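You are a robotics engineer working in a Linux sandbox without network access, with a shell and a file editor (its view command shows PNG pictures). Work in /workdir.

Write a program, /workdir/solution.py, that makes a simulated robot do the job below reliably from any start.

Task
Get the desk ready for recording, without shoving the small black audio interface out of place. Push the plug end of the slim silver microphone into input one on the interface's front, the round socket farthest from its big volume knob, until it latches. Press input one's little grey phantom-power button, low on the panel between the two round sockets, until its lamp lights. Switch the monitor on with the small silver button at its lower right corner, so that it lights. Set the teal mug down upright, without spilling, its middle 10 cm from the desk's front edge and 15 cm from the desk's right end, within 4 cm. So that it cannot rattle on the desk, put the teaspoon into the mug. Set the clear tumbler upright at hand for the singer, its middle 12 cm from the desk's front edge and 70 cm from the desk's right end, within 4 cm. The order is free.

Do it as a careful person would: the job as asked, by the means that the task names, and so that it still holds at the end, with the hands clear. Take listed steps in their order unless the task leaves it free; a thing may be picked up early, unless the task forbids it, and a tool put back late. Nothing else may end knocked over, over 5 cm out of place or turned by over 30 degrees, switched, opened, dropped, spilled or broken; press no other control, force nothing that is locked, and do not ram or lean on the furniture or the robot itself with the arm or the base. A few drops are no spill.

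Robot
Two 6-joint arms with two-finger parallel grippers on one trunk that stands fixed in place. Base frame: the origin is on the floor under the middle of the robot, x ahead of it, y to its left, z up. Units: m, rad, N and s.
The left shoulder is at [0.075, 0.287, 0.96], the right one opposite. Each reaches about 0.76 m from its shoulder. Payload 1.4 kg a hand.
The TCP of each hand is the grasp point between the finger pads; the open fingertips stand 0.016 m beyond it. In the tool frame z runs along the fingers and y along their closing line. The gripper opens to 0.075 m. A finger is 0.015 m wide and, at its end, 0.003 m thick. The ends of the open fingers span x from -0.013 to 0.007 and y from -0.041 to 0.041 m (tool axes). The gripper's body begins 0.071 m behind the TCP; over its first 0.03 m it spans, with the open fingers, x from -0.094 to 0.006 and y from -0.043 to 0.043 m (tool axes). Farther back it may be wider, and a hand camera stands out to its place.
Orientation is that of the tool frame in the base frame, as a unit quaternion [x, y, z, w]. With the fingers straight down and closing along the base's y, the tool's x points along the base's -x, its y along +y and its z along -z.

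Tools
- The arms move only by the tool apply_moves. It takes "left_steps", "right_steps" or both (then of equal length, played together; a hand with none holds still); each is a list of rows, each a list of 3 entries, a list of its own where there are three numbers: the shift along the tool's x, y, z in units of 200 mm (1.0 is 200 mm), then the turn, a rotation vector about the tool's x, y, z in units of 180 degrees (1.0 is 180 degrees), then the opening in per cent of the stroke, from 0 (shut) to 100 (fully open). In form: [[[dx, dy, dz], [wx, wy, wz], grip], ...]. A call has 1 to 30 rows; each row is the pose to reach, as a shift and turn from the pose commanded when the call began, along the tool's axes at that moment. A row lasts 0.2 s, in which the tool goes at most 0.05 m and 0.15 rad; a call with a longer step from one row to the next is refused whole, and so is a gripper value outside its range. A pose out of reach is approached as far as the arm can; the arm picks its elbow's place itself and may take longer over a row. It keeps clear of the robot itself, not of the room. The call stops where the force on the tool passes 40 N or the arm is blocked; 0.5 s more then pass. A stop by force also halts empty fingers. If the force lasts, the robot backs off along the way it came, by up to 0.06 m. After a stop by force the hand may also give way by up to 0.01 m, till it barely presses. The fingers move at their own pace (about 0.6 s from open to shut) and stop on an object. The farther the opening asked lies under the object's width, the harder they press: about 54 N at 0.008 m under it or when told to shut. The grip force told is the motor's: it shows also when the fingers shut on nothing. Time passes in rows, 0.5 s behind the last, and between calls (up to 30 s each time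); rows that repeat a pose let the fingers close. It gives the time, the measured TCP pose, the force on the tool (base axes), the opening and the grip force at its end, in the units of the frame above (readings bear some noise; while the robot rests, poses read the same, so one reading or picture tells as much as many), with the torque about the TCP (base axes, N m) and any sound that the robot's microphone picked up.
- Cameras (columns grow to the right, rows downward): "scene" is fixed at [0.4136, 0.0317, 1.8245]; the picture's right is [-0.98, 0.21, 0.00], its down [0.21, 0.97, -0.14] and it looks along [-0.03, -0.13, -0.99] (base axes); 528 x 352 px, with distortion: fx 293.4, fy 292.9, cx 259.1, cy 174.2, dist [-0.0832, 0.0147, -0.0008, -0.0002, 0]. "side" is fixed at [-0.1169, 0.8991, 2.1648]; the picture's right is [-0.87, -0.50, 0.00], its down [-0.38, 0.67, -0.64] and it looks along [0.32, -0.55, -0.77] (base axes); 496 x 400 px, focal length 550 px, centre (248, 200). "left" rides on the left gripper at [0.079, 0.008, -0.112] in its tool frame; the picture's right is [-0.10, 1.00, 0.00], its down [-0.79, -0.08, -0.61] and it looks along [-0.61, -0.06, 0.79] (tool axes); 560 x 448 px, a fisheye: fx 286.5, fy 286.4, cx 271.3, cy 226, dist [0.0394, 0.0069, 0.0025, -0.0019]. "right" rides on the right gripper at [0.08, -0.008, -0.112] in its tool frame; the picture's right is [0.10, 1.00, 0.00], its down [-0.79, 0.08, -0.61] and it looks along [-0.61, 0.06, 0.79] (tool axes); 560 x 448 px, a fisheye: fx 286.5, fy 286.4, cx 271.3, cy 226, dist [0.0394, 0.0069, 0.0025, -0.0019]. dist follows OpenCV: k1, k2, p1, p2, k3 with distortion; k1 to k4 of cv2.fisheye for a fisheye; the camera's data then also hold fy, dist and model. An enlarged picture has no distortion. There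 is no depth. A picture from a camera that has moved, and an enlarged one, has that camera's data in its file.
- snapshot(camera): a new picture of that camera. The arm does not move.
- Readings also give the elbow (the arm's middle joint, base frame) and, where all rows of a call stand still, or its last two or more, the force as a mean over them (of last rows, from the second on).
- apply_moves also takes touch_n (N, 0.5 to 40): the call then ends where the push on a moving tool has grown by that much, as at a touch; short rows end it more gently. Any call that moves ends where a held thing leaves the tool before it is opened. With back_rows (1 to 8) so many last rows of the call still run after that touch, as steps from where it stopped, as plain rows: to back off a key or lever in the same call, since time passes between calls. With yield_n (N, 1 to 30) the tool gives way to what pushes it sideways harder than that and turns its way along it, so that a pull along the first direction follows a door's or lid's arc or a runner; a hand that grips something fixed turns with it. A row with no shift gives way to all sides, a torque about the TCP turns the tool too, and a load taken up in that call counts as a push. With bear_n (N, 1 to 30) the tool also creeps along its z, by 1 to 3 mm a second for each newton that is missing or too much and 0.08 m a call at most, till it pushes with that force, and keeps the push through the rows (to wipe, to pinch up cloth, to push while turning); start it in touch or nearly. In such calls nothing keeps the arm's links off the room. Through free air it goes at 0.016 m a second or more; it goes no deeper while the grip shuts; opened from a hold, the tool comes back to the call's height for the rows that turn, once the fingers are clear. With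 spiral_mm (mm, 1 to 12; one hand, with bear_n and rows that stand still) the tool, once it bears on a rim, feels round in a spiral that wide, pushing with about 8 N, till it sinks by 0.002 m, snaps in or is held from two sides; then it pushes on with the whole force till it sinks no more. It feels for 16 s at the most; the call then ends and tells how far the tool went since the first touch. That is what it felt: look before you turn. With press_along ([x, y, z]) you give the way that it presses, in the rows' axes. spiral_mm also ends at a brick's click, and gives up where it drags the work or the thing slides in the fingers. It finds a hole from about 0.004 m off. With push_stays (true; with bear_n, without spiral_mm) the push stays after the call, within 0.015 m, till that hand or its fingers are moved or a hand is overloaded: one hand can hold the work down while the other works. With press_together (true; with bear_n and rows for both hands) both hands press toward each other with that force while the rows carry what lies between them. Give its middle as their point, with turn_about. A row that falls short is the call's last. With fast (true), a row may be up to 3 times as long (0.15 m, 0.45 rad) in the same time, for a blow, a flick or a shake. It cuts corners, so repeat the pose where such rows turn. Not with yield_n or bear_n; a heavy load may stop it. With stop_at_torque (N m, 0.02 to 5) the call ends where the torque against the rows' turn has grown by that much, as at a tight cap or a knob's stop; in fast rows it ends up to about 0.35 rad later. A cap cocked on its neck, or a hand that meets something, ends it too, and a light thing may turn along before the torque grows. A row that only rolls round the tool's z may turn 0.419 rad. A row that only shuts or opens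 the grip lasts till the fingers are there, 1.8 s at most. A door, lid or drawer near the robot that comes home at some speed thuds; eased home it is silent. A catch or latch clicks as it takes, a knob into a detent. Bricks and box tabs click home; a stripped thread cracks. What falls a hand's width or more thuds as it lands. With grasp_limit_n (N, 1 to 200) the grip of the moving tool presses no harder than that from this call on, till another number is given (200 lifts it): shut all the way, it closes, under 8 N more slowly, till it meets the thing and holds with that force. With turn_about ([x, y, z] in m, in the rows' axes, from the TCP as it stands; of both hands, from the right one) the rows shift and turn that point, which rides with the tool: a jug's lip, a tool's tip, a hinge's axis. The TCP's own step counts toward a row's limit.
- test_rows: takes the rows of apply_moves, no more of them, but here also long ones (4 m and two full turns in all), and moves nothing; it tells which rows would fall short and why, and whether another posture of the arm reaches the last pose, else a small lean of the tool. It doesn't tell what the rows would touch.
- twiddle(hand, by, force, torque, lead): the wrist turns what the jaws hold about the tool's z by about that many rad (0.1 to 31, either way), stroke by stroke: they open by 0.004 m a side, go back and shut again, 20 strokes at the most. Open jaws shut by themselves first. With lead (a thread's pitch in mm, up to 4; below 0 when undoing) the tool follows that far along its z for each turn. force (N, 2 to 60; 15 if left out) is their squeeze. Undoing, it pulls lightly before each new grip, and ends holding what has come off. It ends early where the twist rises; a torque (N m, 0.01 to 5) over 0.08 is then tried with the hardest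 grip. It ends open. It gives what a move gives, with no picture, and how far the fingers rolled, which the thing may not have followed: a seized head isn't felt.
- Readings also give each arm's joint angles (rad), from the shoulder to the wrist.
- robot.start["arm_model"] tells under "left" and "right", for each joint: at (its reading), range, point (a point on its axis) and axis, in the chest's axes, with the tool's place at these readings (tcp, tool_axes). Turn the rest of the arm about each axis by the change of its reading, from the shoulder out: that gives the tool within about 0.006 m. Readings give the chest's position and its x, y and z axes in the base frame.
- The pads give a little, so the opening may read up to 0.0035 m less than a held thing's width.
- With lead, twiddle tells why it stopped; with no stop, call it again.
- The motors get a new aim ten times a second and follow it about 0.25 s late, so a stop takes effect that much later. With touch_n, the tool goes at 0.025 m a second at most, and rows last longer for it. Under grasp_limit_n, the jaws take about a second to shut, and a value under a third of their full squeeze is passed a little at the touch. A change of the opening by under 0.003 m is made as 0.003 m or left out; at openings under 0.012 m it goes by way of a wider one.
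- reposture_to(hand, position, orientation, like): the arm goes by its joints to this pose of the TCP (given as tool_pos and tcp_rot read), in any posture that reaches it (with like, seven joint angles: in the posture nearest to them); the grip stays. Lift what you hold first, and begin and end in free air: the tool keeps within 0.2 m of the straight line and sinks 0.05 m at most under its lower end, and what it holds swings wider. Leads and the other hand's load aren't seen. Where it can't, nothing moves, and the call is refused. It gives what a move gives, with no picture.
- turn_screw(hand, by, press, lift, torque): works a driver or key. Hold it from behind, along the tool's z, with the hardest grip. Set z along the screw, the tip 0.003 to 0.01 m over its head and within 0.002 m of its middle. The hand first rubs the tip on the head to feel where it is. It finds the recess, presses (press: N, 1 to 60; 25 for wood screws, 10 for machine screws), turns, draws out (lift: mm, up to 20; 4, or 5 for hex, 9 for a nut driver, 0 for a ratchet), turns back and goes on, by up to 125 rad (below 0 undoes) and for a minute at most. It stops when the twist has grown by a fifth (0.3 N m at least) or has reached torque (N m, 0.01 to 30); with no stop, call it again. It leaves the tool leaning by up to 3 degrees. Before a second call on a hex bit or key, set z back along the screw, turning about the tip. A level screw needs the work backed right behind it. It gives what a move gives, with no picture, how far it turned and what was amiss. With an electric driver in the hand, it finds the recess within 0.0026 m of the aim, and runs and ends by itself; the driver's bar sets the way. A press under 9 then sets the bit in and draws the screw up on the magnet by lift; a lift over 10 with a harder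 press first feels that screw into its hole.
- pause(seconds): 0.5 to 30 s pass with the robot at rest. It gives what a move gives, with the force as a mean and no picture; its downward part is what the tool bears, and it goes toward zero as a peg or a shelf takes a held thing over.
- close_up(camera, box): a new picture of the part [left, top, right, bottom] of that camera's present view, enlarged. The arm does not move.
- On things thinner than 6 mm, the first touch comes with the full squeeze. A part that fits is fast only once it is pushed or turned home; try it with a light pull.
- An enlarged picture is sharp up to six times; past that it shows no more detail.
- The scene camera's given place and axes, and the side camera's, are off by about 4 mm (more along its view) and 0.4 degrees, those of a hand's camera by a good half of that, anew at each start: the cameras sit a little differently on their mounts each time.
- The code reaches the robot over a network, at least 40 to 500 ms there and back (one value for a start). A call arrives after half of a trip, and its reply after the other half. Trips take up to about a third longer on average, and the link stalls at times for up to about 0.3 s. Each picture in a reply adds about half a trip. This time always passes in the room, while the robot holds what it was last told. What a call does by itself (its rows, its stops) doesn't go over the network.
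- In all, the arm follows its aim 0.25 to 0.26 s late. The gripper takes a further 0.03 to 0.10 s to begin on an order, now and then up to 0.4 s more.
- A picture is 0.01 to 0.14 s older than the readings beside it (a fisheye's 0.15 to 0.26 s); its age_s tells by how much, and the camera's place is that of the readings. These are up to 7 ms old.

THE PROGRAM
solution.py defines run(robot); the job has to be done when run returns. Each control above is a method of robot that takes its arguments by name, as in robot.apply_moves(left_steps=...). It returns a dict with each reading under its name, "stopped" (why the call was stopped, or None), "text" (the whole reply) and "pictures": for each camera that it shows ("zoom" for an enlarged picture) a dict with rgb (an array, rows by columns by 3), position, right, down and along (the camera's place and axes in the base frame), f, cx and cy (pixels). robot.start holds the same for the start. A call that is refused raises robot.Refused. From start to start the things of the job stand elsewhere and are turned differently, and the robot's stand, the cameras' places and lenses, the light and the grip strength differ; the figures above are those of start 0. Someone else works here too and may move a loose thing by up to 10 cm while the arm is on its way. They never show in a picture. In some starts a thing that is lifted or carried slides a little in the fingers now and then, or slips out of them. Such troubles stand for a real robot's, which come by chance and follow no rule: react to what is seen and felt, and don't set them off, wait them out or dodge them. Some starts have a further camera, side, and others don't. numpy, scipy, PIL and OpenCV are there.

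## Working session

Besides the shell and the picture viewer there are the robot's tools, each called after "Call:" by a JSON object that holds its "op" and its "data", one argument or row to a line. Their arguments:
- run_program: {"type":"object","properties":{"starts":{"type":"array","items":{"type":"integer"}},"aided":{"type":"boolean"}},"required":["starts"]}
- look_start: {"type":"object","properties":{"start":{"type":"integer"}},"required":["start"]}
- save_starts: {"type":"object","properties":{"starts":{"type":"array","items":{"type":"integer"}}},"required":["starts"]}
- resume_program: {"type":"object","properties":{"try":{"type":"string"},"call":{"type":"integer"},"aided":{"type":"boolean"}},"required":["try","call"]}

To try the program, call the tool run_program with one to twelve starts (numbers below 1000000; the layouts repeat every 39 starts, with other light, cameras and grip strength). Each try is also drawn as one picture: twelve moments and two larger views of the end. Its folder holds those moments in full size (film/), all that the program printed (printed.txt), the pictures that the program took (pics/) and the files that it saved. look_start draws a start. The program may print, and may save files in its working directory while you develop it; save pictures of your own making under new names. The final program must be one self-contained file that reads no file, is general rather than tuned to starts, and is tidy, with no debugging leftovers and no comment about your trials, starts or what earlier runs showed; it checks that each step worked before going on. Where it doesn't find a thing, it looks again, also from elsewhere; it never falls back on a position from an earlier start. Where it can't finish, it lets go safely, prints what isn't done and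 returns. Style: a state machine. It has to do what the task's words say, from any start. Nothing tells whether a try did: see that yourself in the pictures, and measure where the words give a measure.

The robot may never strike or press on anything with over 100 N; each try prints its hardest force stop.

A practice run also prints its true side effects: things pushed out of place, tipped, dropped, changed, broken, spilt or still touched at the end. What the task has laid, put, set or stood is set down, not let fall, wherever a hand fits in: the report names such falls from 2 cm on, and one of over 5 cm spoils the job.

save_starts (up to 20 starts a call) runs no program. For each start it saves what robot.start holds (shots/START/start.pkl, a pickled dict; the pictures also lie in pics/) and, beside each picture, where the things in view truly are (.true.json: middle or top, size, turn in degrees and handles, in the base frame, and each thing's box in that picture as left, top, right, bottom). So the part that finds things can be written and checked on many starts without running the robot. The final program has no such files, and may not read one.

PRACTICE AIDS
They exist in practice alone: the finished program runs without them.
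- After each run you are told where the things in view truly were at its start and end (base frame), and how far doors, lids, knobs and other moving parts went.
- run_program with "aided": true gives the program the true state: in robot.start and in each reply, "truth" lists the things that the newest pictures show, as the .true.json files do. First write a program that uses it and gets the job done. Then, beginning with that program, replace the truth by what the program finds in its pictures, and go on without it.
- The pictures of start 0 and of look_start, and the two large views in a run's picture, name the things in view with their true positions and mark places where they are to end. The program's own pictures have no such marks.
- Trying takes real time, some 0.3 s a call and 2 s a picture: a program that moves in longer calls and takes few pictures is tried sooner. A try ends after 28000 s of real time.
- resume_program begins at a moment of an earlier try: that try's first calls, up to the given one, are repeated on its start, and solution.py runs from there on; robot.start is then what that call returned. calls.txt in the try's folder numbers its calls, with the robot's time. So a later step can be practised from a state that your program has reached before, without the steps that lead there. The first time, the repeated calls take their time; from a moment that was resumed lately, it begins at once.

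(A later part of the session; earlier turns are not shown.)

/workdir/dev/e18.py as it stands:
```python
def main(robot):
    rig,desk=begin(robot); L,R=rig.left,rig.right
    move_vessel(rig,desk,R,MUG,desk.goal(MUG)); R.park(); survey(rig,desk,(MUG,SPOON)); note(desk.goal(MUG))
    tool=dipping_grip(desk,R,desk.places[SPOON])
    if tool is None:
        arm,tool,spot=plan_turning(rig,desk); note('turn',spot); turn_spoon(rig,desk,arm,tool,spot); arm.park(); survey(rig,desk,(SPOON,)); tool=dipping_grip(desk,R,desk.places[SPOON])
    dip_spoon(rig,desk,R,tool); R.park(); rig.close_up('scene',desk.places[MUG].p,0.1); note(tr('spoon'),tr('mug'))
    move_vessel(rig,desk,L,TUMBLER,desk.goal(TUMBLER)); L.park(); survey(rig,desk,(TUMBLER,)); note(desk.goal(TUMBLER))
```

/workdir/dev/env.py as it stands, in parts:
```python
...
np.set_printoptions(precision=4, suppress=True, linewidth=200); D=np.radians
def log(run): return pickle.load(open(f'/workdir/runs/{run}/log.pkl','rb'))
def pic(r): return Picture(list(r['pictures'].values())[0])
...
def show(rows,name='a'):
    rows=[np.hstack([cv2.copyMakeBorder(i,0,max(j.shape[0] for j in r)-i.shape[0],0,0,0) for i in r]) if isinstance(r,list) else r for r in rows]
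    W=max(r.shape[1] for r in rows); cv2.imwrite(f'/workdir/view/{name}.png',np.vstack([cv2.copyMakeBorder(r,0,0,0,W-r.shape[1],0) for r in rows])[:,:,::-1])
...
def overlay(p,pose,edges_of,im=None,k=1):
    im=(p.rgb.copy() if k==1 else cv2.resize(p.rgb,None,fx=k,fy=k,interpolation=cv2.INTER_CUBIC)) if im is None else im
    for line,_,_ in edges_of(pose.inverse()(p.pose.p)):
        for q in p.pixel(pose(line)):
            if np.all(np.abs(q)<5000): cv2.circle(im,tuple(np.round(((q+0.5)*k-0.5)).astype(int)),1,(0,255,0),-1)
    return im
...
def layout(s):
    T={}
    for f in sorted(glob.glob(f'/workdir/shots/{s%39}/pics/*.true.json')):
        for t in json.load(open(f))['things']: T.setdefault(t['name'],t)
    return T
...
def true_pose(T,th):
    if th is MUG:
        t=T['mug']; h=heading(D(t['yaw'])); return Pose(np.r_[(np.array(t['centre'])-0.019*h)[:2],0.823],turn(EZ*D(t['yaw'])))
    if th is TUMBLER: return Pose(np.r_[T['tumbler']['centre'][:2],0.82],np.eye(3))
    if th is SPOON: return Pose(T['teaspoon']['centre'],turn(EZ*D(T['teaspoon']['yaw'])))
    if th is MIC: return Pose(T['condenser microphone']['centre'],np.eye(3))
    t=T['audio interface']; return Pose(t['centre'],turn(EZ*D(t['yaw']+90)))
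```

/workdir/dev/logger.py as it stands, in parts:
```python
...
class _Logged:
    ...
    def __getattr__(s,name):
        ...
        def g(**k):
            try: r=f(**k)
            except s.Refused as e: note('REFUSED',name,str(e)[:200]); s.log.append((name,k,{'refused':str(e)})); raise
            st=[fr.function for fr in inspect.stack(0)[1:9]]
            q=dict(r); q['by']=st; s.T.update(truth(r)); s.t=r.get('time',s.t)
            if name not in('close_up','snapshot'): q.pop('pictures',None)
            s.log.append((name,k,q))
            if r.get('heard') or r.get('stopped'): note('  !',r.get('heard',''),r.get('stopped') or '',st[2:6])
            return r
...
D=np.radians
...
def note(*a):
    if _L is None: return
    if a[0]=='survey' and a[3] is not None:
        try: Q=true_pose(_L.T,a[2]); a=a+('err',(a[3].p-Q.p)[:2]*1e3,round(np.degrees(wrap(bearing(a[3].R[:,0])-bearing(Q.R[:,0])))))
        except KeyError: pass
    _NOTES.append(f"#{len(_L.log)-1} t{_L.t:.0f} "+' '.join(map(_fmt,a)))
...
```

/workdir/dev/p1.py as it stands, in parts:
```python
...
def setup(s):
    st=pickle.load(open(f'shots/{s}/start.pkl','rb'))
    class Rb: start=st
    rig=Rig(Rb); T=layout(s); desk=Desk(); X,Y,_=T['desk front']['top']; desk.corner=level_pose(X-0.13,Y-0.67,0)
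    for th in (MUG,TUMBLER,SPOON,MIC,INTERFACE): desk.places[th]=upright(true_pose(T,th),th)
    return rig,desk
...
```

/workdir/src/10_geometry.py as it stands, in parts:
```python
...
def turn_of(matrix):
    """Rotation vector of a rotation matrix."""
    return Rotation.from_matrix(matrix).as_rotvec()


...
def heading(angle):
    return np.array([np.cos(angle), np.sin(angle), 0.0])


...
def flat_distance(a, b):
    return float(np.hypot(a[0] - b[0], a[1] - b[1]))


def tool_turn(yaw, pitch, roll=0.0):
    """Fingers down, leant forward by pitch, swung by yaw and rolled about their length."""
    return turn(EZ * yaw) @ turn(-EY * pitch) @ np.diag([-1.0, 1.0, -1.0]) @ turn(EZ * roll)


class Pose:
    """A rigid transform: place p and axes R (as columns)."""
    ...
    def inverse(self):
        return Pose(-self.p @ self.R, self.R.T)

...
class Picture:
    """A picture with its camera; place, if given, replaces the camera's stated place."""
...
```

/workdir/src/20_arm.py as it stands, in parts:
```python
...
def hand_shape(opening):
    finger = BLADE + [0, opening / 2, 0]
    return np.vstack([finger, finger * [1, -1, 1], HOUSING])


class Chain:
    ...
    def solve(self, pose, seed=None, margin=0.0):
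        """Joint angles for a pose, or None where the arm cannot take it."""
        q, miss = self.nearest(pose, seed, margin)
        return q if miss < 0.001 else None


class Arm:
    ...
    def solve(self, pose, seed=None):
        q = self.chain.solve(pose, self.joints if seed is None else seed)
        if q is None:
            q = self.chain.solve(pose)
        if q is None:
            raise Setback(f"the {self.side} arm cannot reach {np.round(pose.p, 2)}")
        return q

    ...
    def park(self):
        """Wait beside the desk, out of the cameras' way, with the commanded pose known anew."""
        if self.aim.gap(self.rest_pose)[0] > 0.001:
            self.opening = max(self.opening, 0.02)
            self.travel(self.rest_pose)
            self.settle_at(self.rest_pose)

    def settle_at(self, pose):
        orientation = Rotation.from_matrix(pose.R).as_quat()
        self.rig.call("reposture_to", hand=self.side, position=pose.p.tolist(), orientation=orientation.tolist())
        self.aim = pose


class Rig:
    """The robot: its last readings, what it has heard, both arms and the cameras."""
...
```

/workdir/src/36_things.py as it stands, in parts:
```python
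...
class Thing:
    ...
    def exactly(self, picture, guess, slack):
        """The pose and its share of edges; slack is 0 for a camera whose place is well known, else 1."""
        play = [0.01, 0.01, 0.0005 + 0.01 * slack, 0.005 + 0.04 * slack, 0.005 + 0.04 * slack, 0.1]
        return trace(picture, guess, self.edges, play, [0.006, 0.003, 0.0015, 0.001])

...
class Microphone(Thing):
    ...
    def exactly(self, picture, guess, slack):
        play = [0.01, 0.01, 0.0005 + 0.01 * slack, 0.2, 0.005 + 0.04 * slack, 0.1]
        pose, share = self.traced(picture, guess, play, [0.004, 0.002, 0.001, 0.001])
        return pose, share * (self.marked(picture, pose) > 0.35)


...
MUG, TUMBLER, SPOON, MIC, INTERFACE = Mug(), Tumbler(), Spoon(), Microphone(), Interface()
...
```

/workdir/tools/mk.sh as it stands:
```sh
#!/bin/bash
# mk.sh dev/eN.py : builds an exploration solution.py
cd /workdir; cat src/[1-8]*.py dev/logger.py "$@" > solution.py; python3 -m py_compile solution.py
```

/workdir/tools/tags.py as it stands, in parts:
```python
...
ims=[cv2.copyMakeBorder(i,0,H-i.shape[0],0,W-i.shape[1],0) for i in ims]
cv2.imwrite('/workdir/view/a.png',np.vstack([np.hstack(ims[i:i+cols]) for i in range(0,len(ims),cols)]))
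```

Call:
{"op": "run_program", "data": {
  "starts": [0],
  "aided": true
}}

```text
start 0: the program ran to its end; ended at 109 s after 71 calls; force stops 0; side effects: none; picture: runs/026_start0/film.png
truly, at the start (base frame, m): audio interface middle [0.555, -0.057, 0.761], turned -84.0 degrees; mug middle [0.394, -0.339, 0.775], turned 103.0 degrees; desk front top [0.385, 0.25, 0.728], turned -90.0 degrees; teaspoon middle [0.336, -0.147, 0.735], turned 14.0 degrees; tumbler middle [0.449, 0.307, 0.774], turned -91.0 degrees; condenser microphone middle [0.332, 0.2, 0.738], turned -90.0 degrees; input one gain knob middle [0.48, 0.003, 0.78], turned to 0.0 degrees (shut 0.0, open 270.0); input two gain knob middle [0.484, -0.04, 0.781], turned to 0.0 degrees (shut 0.0, open 270.0); monitor mix knob middle [0.487, -0.059, 0.78], turned to 135.0 degrees (shut 0.0, open 270.0); main volume knob middle [0.492, -0.129, 0.776], turned to 45.0 degrees (shut 0.0, open 270.0); memory card middle [0.546, 0.182, 0.729], turned -78.0 degrees; headphone volume knob middle [0.497, -0.158, 0.783], turned to 0.0 degrees (shut 0.0, open 270.0); headphone plug middle [0.502, -0.158, 0.755], turned -84.0 degrees
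truly, at the end (base frame, m): audio interface middle [0.555, -0.057, 0.761], turned -84.0 degrees; mug middle [0.338, -0.249, 0.775], turned 110.0 degrees; desk front top [0.385, 0.25, 0.728], turned -90.0 degrees; teaspoon middle [0.336, -0.147, 0.735], turned 14.0 degrees; tumbler middle [0.449, 0.307, 0.774], turned -91.0 degrees
truly, parts that move: input one gain knob turns from 0 (shut) to 270 (open) degrees: 0 at the start, 0 to 0 on the way, 0 at the end; input two gain knob turns from 0 (shut) to 270 (open) degrees: 0 at the start, 0 to 0 on the way, 0 at the end; monitor mix knob turns from 0 (shut) to 270 (open) degrees: 135 at the start, 135 to 135 on the way, 135 at the end; main volume knob turns from 0 (shut) to 270 (open) degrees: 45 at the start, 45 to 45 on the way, 45 at the end; headphone volume knob turns from 0 (shut) to 270 (open) degrees: 0 at the start, 0 to 0 on the way, 0 at the end; monitor power button slides from 0 (shut) to 2 (open) mm: -0 at the start, -0 to -0 on the way, -0 at the end; right speaker power switch turns from -11 (shut) to 11 (open) degrees: -11 at the start, -11 to -11 on the way, -11 at the end; input one phantom power button slides from 0 (shut) to 2 (open) mm: -0 at the start, -0 to -0 on the way, -0 at the end
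                                                                    ~~~~^^^^^^^^^^^^^^^^
  File "solution.py", line 1435, in note
    if a[0]=='survey' and a[3] is not None:
       ^^^^^^^^^^^^^^
ValueError: The truth value of an array with more than one element is ambiguous. Use a.any() or a.all()
```

```bash
cd /workdir && sed -i "s/if a\[0\]=='survey' and/if isinstance(a[0],str) and a[0]=='survey' and/" dev/logger.py && cat runs/026_start0/notes.txt | cut -c1-200 | head -40
cat > tools/pics.py <<'E'
import sys,pickle,cv2,numpy as np,glob
# pics.py cols size run:sel,sel,.. run:...   sel = call number or calling function name
cols,size=int(sys.argv[1]),int(sys.argv[2]); ims=[]
for arg in sys.argv[3:]:
  pat,sel=arg.split(':'); sel=sel.split(',')
  for d in sorted(glob.glob(f'/workdir/runs/{pat}*' if '_' not in pat else f'/workdir/runs/{pat}')):
    run=d.split('/')[-1]; got=[]
    for i,(n,k,r) in enumerate(pickle.load(open(d+'/log.pkl','rb'))):
        if r.get('pictures') and n!='start' and (str(i) in sel or any(f in sel for f in r.get('by',[])[:5])):
            im=list(r['pictures'].values())[0]['rgb'][:,:,::-1]; s=size/max(im.shape[:2]); im=cv2.resize(im,None,fx=s,fy=s,interpolation=cv2.INTER_AREA if s<1 else cv2.INTER_CUBIC)
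            cv2.putText(im,f"{run.replace('start','')} #{i}",(3,12),0,0.4,(0,255,255),1); got.append(im)
    ims+=got[-1:] if 'last' in sel else got[:1] if 'first' in sel else got
H=max(i.shape[0] for i in ims);W=max(i.shape[1] for i in ims)
while len(ims)%cols: ims.append(np.zeros((H,W,3),np.uint8))
ims=[cv2.copyMakeBorder(i,0,H-i.shape[0],0,W-i.shape[1],0) for i in ims]
cv2.imwrite('/workdir/view/a.png',np.vstack([np.hstack(ims[i:i+cols]) for i in range(0,len(ims),cols)])); print(len(ims))
E
python3 tools/pics.py 4 260 026:move_vessel
```

```text
#7 t11 cal left 0 [ 0.  -0.003 -0.002]
#13 t21 cal right 0 [ 0.001 -0.002 -0.002]
#18 t22 find the interface 0 1
#18 t22 survey scene interface [ 0.552 -0.058  0.778]y6 err [-2.5 -0.5] 0
#19 t22 find the mug 0 0.5
#19 t22 survey scene mug [ 0.398 -0.356  0.823]y104 err [-0.215 1.426] 1
#20 t22 find the tumbler 0 0.467
#20 t22 survey scene tumbler None
#21 t22 find the teaspoon 0 0.9
#21 t22 survey scene teaspoon [ 0.336 -0.147  0.735]y14 err [-0.11  0.278] 0
#22 t22 find the microphone 0 1
#22 t22 survey scene microphone [0.332 0.201 0.738]y-0 err [-0.329 1.493] 0
#26 t22 find the tumbler 0 0.483
#26 t22 survey side tumbler None
#31 t39 survey right tumbler None
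#40 t54 find the tumbler 1 0.783
#40 t54 survey left tumbler [0.445 0.307 0.82 ]y-0 err [-4. -0.4] 0
#43 t64 corner err [-1.7 1.8] [ 0.253 -0.418  0.728]y0
#46 t70 find the mug 1 0.915
#48 t72 find the mug 1 0.915
#50 t77 pinch [ 0.4 -0.5 -0.2] [-0.003 0.002 -0.001]
#52 t81 lean [0.84 0.848 0.661] 0.0058
#53 t84 lift [ 1.7 -2.3 20.9]
#54 t85 lift [-0.2 1.1 20.5]
#55 t85 held the mug 0.82 [-0.3 2.6 -1. ] [ 2. -0. -0.] 0.0058
#57 t89 held the mug 0.81 [-0.1 2.7 -0.9] [ 2. -0. -0.] 0.0058
#59 t94 down [-5.3 -1.3 0.3]
#66 t106 find the mug 0 0
#70 t106 find the mug 0 0.523
#70 t106 survey scene mug [ 0.344 -0.266  0.823]y112 err [-0.103 1.114] 2
#71 t106 find the teaspoon 0 0.908
#71 t106 survey scene teaspoon [ 0.336 -0.147  0.735]y14 err [-0.199 0.134] 0
Traceback (most recent call last):
  File "solution.py", line 1442, in run
    try: main(_L)
         ~~~~^^^^
  File "solution.py", line 1456, in main
    move_vessel(rig,desk,R,MUG,desk.goal(MUG)); R.park(); survey(rig,desk,(MUG,SPOON)); note(desk.goal(MUG))
                                                                                        ~~~~^^^^^^^^^^^^^^^^
  File "solution.py", line 1435, in note
4
```

View /workdir/view/a.png

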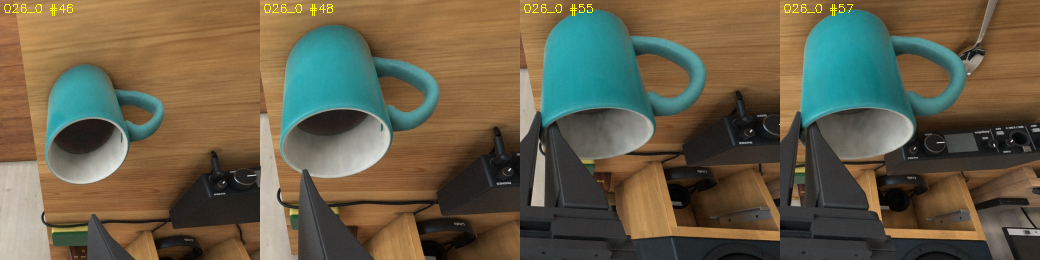

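```bash
cd /workdir && cat >> dev/env.py <<'E'
def P_(run,i):
    n,k,r=log(run)[i]; return Picture(list(r['pictures'].values())[0])
E
cat > dev/t.py <<'E'
exec(open('dev/env.py').read())
ims=[]
for i in (20,26):
    p=P_('026_start0',i); Q=true_pose(layout(0),TUMBLER); P,sh=TUMBLER.exactly(p,Q,0); print(sh,P.p-Q.p)
    ims+=[p.rgb,overlay(p,P,TUMBLER.edges)]
show([[cv2.resize(i,None,fx=.75,fy=.75) for i in ims]])
E
python3 dev/t.py; tools/mk.sh dev/e18.py
```

```text
0.475 [-0.0002  0.0006  0.0002]
0.48333333333333334 [0.0004 0.0027 0.0002]
```

View /workdir/view/a.png

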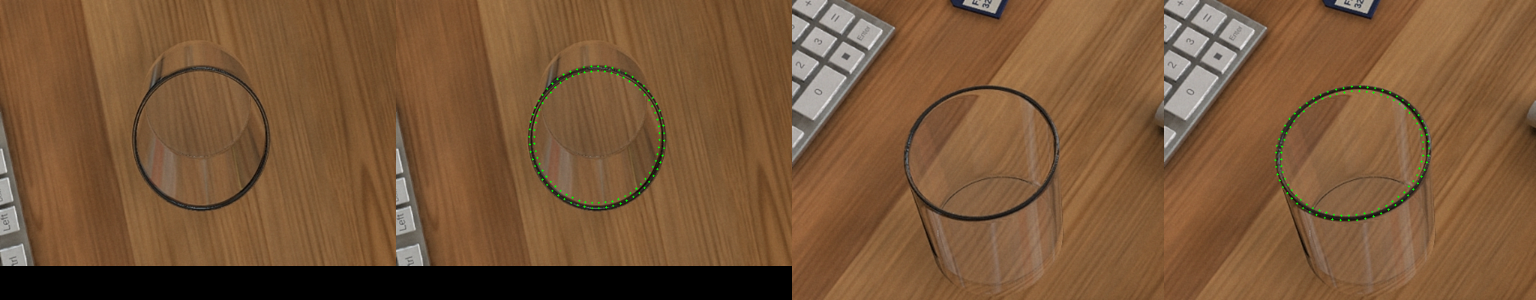

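Call:
{"op": "run_program", "data": {
  "starts": [0],
  "aided": true
}}

```text
start 0: the program ran to its end; ended at 202 s after 119 calls; force stops 0; side effects: spoon is still touched; picture: runs/027_start0/film.png
truly, at the start (base frame, m): audio interface middle [0.555, -0.057, 0.761], turned -84.0 degrees; mug middle [0.394, -0.339, 0.775], turned 103.0 degrees; desk front top [0.385, 0.25, 0.728], turned -90.0 degrees; teaspoon middle [0.336, -0.147, 0.735], turned 14.0 degrees; tumbler middle [0.449, 0.307, 0.774], turned -91.0 degrees; condenser microphone middle [0.332, 0.2, 0.738], turned -90.0 degrees; input one gain knob middle [0.48, 0.003, 0.78], turned to 0.0 degrees (shut 0.0, open 270.0); input two gain knob middle [0.484, -0.04, 0.781], turned to 0.0 degrees (shut 0.0, open 270.0); monitor mix knob middle [0.487, -0.059, 0.78], turned to 135.0 degrees (shut 0.0, open 270.0); main volume knob middle [0.492, -0.129, 0.776], turned to 45.0 degrees (shut 0.0, open 270.0); memory card middle [0.546, 0.182, 0.729], turned -78.0 degrees; headphone volume knob middle [0.497, -0.158, 0.783], turned to 0.0 degrees (shut 0.0, open 270.0); headphone plug middle [0.502, -0.158, 0.755], turned -84.0 degrees
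truly, at the end (base frame, m): audio interface middle [0.555, -0.057, 0.761], turned -84.0 degrees; mug middle [0.338, -0.25, 0.775], turned 110.0 degrees; desk front top [0.385, 0.25, 0.728], turned -90.0 degrees; teaspoon middle [0.265, -0.262, 0.939], turned 177.0 degrees; tumbler middle [0.449, 0.307, 0.774], turned -91.0 degrees; headphone volume knob middle [0.497, -0.158, 0.783], turned to 0.0 degrees (shut 0.0, open 270.0); headphone plug middle [0.502, -0.158, 0.755], turned -84.0 degrees; main volume knob middle [0.492, -0.129, 0.776], turned to 45.0 degrees (shut 0.0, open 270.0); monitor mix knob middle [0.487, -0.059, 0.78], turned to 135.0 degrees (shut 0.0, open 270.0); input two gain knob middle [0.484, -0.04, 0.781], turned to 0.0 degrees (shut 0.0, open 270.0); input one gain knob middle [0.48, 0.003, 0.78], turned to 0.0 degrees (shut 0.0, open 270.0)
truly, parts that move: input one gain knob turns from 0 (shut) to 270 (open) degrees: 0 at the start, 0 to 0 on the way, 0 at the end; input two gain knob turns from 0 (shut) to 270 (open) degrees: 0 at the start, 0 to 0 on the way, 0 at the end; monitor mix knob turns from 0 (shut) to 270 (open) degrees: 135 at the start, 135 to 135 on the way, 135 at the end; main volume knob turns from 0 (shut) to 270 (open) degrees: 45 at the start, 45 to 45 on the way, 45 at the end; headphone volume knob turns from 0 (shut) to 270 (open) degrees: 0 at the start, 0 to 0 on the way, 0 at the end; monitor power button slides from 0 (shut) to 2 (open) mm: -0 at the start, -0 to -0 on the way, -0 at the end; right speaker power switch turns from -11 (shut) to 11 (open) degrees: -11 at the start, -11 to -11 on the way, -11 at the end; input one phantom power button slides from 0 (shut) to 2 (open) mm: -0 at the start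, -0 to -0 on the way, -0 at the end
", line 318, in glide
    self.play(poses + poses[-1:] * rest)
    ~~~~~~~~~^^^^^^^^^^^^^^^^^^^^^^^^^^^
  File "solution.py", line 303, in play
    raise Setback(f"the {self.side} arm stopped early: {reply['stopped'] or 'out of reach'}")
<run_path>.Setback: the right arm stopped early: out of reach
```

```bash
cd /workdir && cat runs/027_start0/notes.txt | cut -c1-200 | sed -n '28,80p' | grep -v '^ *[~^]' | cut -c1-150; python3 tools/pics.py 4 300 027:pick_spoon,dip_spoon; python3 - <<'E'
import pickle
L=pickle.load(open('/workdir/runs/027_start0/log.pkl','rb')); print(L[-1][2]['text'][:700])
E
```

```text
#66 t108 find the mug 0 0
#70 t108 find the mug 0 0.531
#70 t108 survey scene mug [ 0.344 -0.266  0.823]y112 err [-0.6 1.5] 2
#71 t108 find the teaspoon 0 0.925
#71 t108 survey scene teaspoon [ 0.336 -0.147  0.735]y14 err [-0.123 0.154] 0
#71 t108 [ 0.353 -0.268 0.823]
#71 t108 turn [ 0.343 -0.118  0.735]y140
#74 t118 find the teaspoon 1 0.9
#76 t121 find the teaspoon 1 0.908
#80 t127 touch [-2.6 -0.4 7. ] [ 0.002 -0.004 -0.004]
#84 t133 held the teaspoon 0.34 [-0.3 -0.3 -2.5] [ 1. -1. 0.] 0.0058
#101 t170 find the teaspoon 0 0.842
#101 t170 survey scene teaspoon [ 0.34  -0.115  0.735]y140 err [-0.559 1.215] 0
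#104 t177 find the teaspoon 1 0.833
#106 t180 find the teaspoon 1 0.842
#113 t190 touch [ 0.2 -0.6 -1. ] [-0.003 -0.002 0.002]
#117 t195 held the teaspoon 0.68 [-0.7 0.2 -2.6] [ 2. -0. -0.] 0.0072
Traceback (most recent call last):
  File "solution.py", line 1442, in run
    try: main(_L)
  File "solution.py", line 1460, in main
    dip_spoon(rig,desk,R,tool); R.park(); rig.close_up('scene',desk.places[MUG].p,0.1); note(tr('spoon'),tr('mug'))
  File "solution.py", line 1379, in dip_spoon
    arm.travel(hand(known, 0.11, 0.09), grip(SPOON.posts[:, :3]), speed=0.15)
  File "solution.py", line 347, in travel
    self.glide(*across, speed=speed)
  File "solution.py", line 318, in glide
    self.play(poses + poses[-1:] * rest)
  File "solution.py", line 303, in play
    raise Setback(f"the {self.side} arm stopped early: {reply['stopped'] or 'out of reach'}")
<run_path>.Setback: the right arm stopped early: out of reach

#119 t202 end real 210 cpu 14.2
8
time: 201.6
left_tool_pos: [-0.0003, 0.6194, 1.0009]
left_tcp_rot: [0.866, -0.5, -0.001, 0.0]
left_wrist_force: [0.3, -1.3, -0.2]
left_moment: [0.01, 0.05, 0.01]
left_gripper_width: 0.0749
left_gripper_force: 0.1
left_joint angles: [-1.796, 0.375, 0.0, 1.293, 1.471, 1.573, 0.298]
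left_elbow: [0.0339, 0.4142, 1.2059]
right_tool_pos: [0.2784, -0.2654, 0.9724]
right_tcp_rot: [-0.036, 0.919, 0.062, 0.388]
right_wrist_force: [0.9, 1.5, 1.7]
right_moment: [0.05, 0.08, 0.01]
right_gripper_width: 0.0072
right_gripper_force: 42.9
right_joint angles: [0.089, -0.815, 0.0, 2.51, 0.642, 1.494, 0.045]
right_elbow: [-0.1121, -0.315, 1.141]
right hand out of reach, approached as far as the arm can: row 15 (
```

View /workdir/view/a.png

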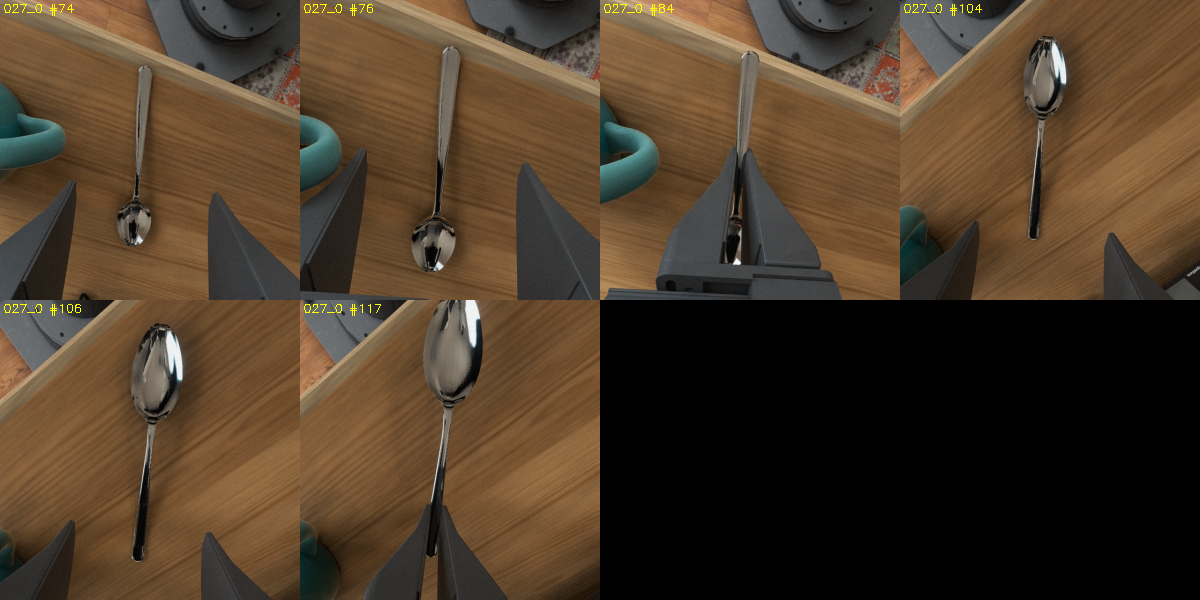

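```bash
cd /workdir && python3 - <<'E'
import pickle
L=pickle.load(open('/workdir/runs/027_start0/log.pkl','rb')); print(L[-1][2]['text'][630:1200]); print(len(L[-1][1]['right_steps']))
m=L[0][2]['arm_model']['right']; print(m['range'],m['point'])
E
```

```text
1]
right hand out of reach, approached as far as the arm can: row 15 (row 15: the arm would meet the robot's body; short by 0.007 m and 0.07 rad)
right joints allow a turn about the tool's z of: [2.269, -2.269]
chest position: [0.0, 0.0, 0.9601]
chest axes: [[1.0, 0.0, 0.0], [0.0, 1.0, 0.0], [0.0, 0.0, 1.0]]
16
[[-2.58309, 3.01942], [-1.53589, 2.05949], [0.0, 0.0], [0.03491, 3.05433], [-1.53589, 1.53589], [0.03491, 3.10669], [-2.05949, 2.05949]] [[0.06, -0.3, -0.0409], [0.0765, -0.3112, 0.0], [0.0765, -0.3112, 0.0], [0.0935, -0.3228, 0.2632], [0.3005, -0.4639, 0.2925], [0.3334, -0.4864, 0.2187], [0.3007, -0.4646, 0.1832]]
```

```bash
cd /workdir && cat > dev/e19.py <<'E'
def main(robot):
    rig=Rig(robot); R=rig.right
    for a in rig.arms.values(): a.settle_at(a.pose)
    rig.left.park()
    for az in (-30,0,50):
      for pitch in (-20,0,20,35,50,65,80):
        o=[]
        for z in (0.75,0.83,0.91,0.99,1.07):
            ps=[Pose(np.r_[R.chain.base[:2],z]+r*heading(D(az)),tool_turn(D(az),D(pitch))) for r in np.arange(0.42,0.08,-0.012)]
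            ps=[p for p in ps if R.chain.solve(p,margin=0.02) is not None]
            if not ps: o.append('-'); continue
            b=R.aim.inverse(); rows=[[((b@p).p/0.2).tolist(),(turn_of((b@p).R)/np.pi).tolist(),100] for p in ps]
            t=robot.test_rows(right_steps=rows)['text']; m=re.search(r'rows? (\d+)',t)
            if m and 'body' in t:
                p=ps[int(m[1])-1]; q=R.chain.solve(p); o.append(f"{flat_distance(p.p,R.chain.base):.2f}{q[1:4].round(2)}")
            else: o.append(f"ok{flat_distance(ps[-1].p,R.chain.base):.2f}")
            if az==0 and pitch==50 and z==0.99: note(t[:600])
        note(az,pitch,*o)
E
tools/mk.sh dev/e19.py
```

```text
(no output)
```

Call:
{"op": "run_program", "data": {
  "starts": [0],
  "aided": true
}}

```text
start 0: the program ran to its end; ended at 40 s after 95 calls; force stops 0; side effects: none; picture: runs/028_start0/film.png
truly, at the start (base frame, m): audio interface middle [0.555, -0.057, 0.761], turned -84.0 degrees; mug middle [0.394, -0.339, 0.775], turned 103.0 degrees; desk front top [0.385, 0.25, 0.728], turned -90.0 degrees; teaspoon middle [0.336, -0.147, 0.735], turned 14.0 degrees; tumbler middle [0.449, 0.307, 0.774], turned -91.0 degrees; condenser microphone middle [0.332, 0.2, 0.738], turned -90.0 degrees; input one gain knob middle [0.48, 0.003, 0.78], turned to 0.0 degrees (shut 0.0, open 270.0); input two gain knob middle [0.484, -0.04, 0.781], turned to 0.0 degrees (shut 0.0, open 270.0); monitor mix knob middle [0.487, -0.059, 0.78], turned to 135.0 degrees (shut 0.0, open 270.0); main volume knob middle [0.492, -0.129, 0.776], turned to 45.0 degrees (shut 0.0, open 270.0); memory card middle [0.546, 0.182, 0.729], turned -78.0 degrees; headphone volume knob middle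 [0.497, -0.158, 0.783], turned to 0.0 degrees (shut 0.0, open 270.0); headphone plug middle [0.502, -0.158, 0.755], turned -84.0 degrees
truly, at the end (base frame, m): audio interface middle [0.555, -0.057, 0.761], turned -84.0 degrees; mug middle [0.394, -0.339, 0.775], turned 103.0 degrees; desk front top [0.385, 0.25, 0.728], turned -90.0 degrees; teaspoon middle [0.336, -0.147, 0.735], turned 14.0 degrees; tumbler middle [0.449, 0.307, 0.774], turned -91.0 degrees
truly, parts that move: input one gain knob turns from 0 (shut) to 270 (open) degrees: 0 at the start, 0 to 0 on the way, 0 at the end; input two gain knob turns from 0 (shut) to 270 (open) degrees: 0 at the start, 0 to 0 on the way, 0 at the end; monitor mix knob turns from 0 (shut) to 270 (open) degrees: 135 at the start, 135 to 135 on the way, 135 at the end; main volume knob turns from 0 (shut) to 270 (open) degrees: 45 at the start, 45 to 45 on the way, 45 at the end; headphone volume knob turns from 0 (shut) to 270 (open) degrees: 0 at the start, 0 to 0 on the way, 0 at the end
```

```bash
cd /workdir && cat runs/028_start0/notes.txt | cut -d' ' -f3- | sed 's/  */ /g'
```

```text
-30 -20 0.13[0.51 2.44 0.54] 0.14[0.25 2.33 0.91] 0.08[-0.17 2.39 1.27] - -
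-30 0 0.20[0.38 2.46 0.31] 0.16[-0.08 2.54 0.68] 0.13[-0.35 2.39 1.1 ] ok0.08 -
-30 20 0.26[ 0.31 2.56 -0.08] 0.18[-0.36 2.74 0.41] 0.19[-0.46 2.45 0.8 ] ok0.08 ok0.14
-30 35 0.28[ 0.3 2.78 -0.54] 0.20[-0.51 2.9 0.14] 0.22[-0.63 2.6 0.55] 0.14[-0.93 2.36 1.1 ] ok0.08
-30 50 ok0.26 0.29[-0.14 2.89 -0.48] 0.22[-0.93 2.82 0.38] 0.20[-0.95 2.5 0.72] ok0.08
-30 65 ok0.38 ok0.31 0.20[-1.43 3.02 0.41] 0.22[-1.19 2.71 0.49] ok0.08
-30 80 - - ok0.34 ok0.16 0.19[-1.4 2.57 0.57]
0 -20 0.08[0.43 2.64 0.43] 0.12[0.18 2.43 0.89] 0.08[-0.17 2.39 1.27] - -
0 0 0.18[0.32 2.56 0.27] 0.16[-0.08 2.54 0.68] 0.13[-0.35 2.39 1.1 ] ok0.08 -
0 20 0.23[ 0.22 2.71 -0.14] 0.18[-0.36 2.74 0.41] 0.19[-0.46 2.45 0.8 ] ok0.08 ok0.14
0 35 0.25[ 0.25 2.87 -0.59] 0.19[-0.59 2.93 0.19] 0.22[-0.63 2.6 0.55] 0.14[-0.93 2.36 1.1 ] ok0.08
right hand would fall short: row 19, 20, 21, 22, 23, 24, 25, 26, 27, 28, 29 (row 19: the arm would meet the robot's body; short by 0.012 m and 0.0 rad; no clear posture reaches the last pose from here; it does with the tool turned by [0.0, 0.524, 0.0] rad about the base axes)
0 50 ok0.26 0.25[-0.35 3.01 -0.4 ] 0.22[-0.93 2.82 0.38] 0.20[-0.95 2.5 0.72] ok0.08
0 65 ok0.38 ok0.31 ok0.20 0.22[-1.19 2.71 0.49] ok0.08
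0 80 - - ok0.34 ok0.16 0.19[-1.4 2.57 0.57]
50 -20 0.22[0.69 2.05 0.75] 0.22[0.47 2. 1.02] 0.08[-0.17 2.39 1.27] - -
50 0 0.24[0.46 2.3 0.38] 0.22[0.14 2.31 0.69] 0.13[-0.35 2.39 1.1 ] ok0.08 -
50 20 0.29[ 0.37 2.46 -0.04] 0.23[-0.13 2.59 0.34] 0.19[-0.46 2.45 0.8 ] ok0.08 ok0.14
50 35 0.31[ 0.37 2.63 -0.47] 0.25[-0.23 2.76 0.01] 0.22[-0.63 2.6 0.55] 0.14[-0.93 2.36 1.1 ] ok0.08
50 50 0.28[ 0.53 2.98 -1.24] 0.31[-0.04 2.8 -0.5 ] 0.22[-0.93 2.82 0.38] 0.20[-0.95 2.5 0.72] ok0.08
50 65 0.40[ 0.8 2.63 -1.43] 0.31[ 0.18 3.02 -1.2 ] 0.22[-1.3 3.03 0.28] 0.22[-1.19 2.71 0.49] ok0.08
50 80 - - ok0.34 ok0.16 0.19[-1.4 2.57 0.57]
end real 47.1 cpu 7.17
```

```bash
cd /workdir && cat > dev/t.py <<'E'
exec(open('dev/p1.py').read().split("if __name__")[0])
rig,desk=setup(0); R=rig.right
for l in open('runs/028_start0/notes.txt'):
    w=re.match(r'#\d+ t\d+ (-?\d+) (-?\d+) (.*)',l)
    if not w: continue
    az,pitch=int(w[1]),int(w[2]); items=re.findall(r'ok[\d.]+|[\d.]+\[.*?\]|(?<= )-(?= |$)|^-',w[3]); o=[]
    for z,it in zip((0.75,0.83,0.91,0.99,1.07),items):
        if it=='-': o.append('   -   '); continue
        r=float(it[2:6] if it.startswith('ok') else it[:4]); p=Pose(np.r_[R.chain.base[:2],z]+r*heading(D(az)),tool_turn(D(az),D(pitch)))
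        pts=p(hand_shape(0.075)); d=pts-np.c_[np.tile(R.chain.base[:2],(len(pts),1)),np.clip(pts[:,2],0.86,0.96)]; i=np.argmin(np.linalg.norm(d,axis=1))
        o.append(f"{'ok' if it.startswith('ok') else 'X '}{np.linalg.norm(d[i])*1e3:3.0f} z{pts[i,2]:.2f} x{pts[:,0].min():.2f}")
    print(az,pitch,' | '.join(o))
E
python3 dev/t.py
```

```text
-30 -20 X  80 z0.91 x0.12 | X  95 z0.99 x0.13 | X  81 z0.90 x0.07 |    -    |    -   
-30 0 X  98 z0.88 x0.13 | X  60 z0.96 x0.10 | X  79 z1.03 x0.07 | ok 86 z0.97 x0.03 |    -   
-30 20 X 120 z0.84 x0.15 | X  42 z0.92 x0.08 | X  64 z1.00 x0.09 | ok 91 z0.99 x-0.00 | ok174 z1.05 x0.05
-30 35 X 135 z0.80 x0.15 | X  43 z0.88 x0.08 | X  62 z0.96 x0.10 | X  75 z1.03 x0.03 | ok133 z1.05 x-0.02
-30 50 ok110 z0.89 x0.13 | X 125 z0.84 x0.15 | X  55 z0.92 x0.09 | X  52 z1.00 x0.08 | ok134 z1.07 x-0.03
-30 65 ok197 z0.84 x0.21 | ok128 z0.92 x0.15 | X  41 z0.87 x0.05 | X  59 z0.95 x0.07 | ok101 z1.04 x-0.05
-30 80    -    |    -    | ok140 z0.95 x0.16 | ok 23 z0.91 x0.00 | X  55 z0.99 x0.03
0 -20 X  34 z0.91 x0.09 | X  77 z0.99 x0.13 | X  81 z0.90 x0.09 |    -    |    -   
0 0 X  79 z0.88 x0.14 | X  60 z0.96 x0.12 | X  79 z1.03 x0.09 | ok 86 z0.97 x0.04 |    -   
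0 20 X  91 z0.84 x0.15 | X  42 z0.92 x0.10 | X  64 z1.00 x0.11 | ok 91 z0.99 x-0.00 | ok174 z1.05 x0.06
0 35 X 109 z0.80 x0.15 | X  35 z0.88 x0.09 | X  62 z0.96 x0.12 | X  75 z1.03 x0.04 | ok133 z1.05 x-0.02
0 50 ok110 z0.89 x0.15 | X  87 z0.84 x0.14 | X  55 z0.92 x0.11 | X  52 z1.00 x0.09 | ok134 z1.07 x-0.03
0 65 ok197 z0.84 x0.25 | ok128 z0.92 x0.18 | ok 41 z0.87 x0.07 | X  59 z0.95 x0.09 | ok101 z1.04 x-0.05
0 80    -    |    -    | ok140 z0.95 x0.19 | ok 23 z0.91 x0.01 | X  55 z0.99 x0.04
50 -20 X 169 z0.91 x0.15 | X 172 z0.99 x0.15 | X  81 z0.90 x0.06 |    -    |    -   
50 0 X 137 z0.88 x0.13 | X 118 z0.96 x0.12 | X  79 z1.03 x0.06 | ok 86 z0.97 x0.03 |    -   
50 20 X 150 z0.84 x0.14 | X  89 z0.92 x0.10 | X  64 z1.00 x0.07 | ok 91 z0.99 x0.00 | ok174 z1.05 x0.04
50 35 X 162 z0.80 x0.14 | X  91 z0.88 x0.10 | X  62 z0.96 x0.08 | X  75 z1.03 x0.03 | ok133 z1.05 x-0.01
50 50 X 129 z0.89 x0.11 | X 145 z0.84 x0.13 | X  55 z0.92 x0.07 | X  52 z1.00 x0.06 | ok134 z1.07 x-0.02
50 65 X 216 z0.84 x0.17 | X 128 z0.92 x0.11 | X  59 z0.87 x0.05 | X  59 z0.95 x0.05 | ok101 z1.04 x-0.04
50 80    -    |    -    | ok140 z0.95 x0.11 | ok 23 z0.91 x-0.01 | X  55 z0.99 x0.01
```

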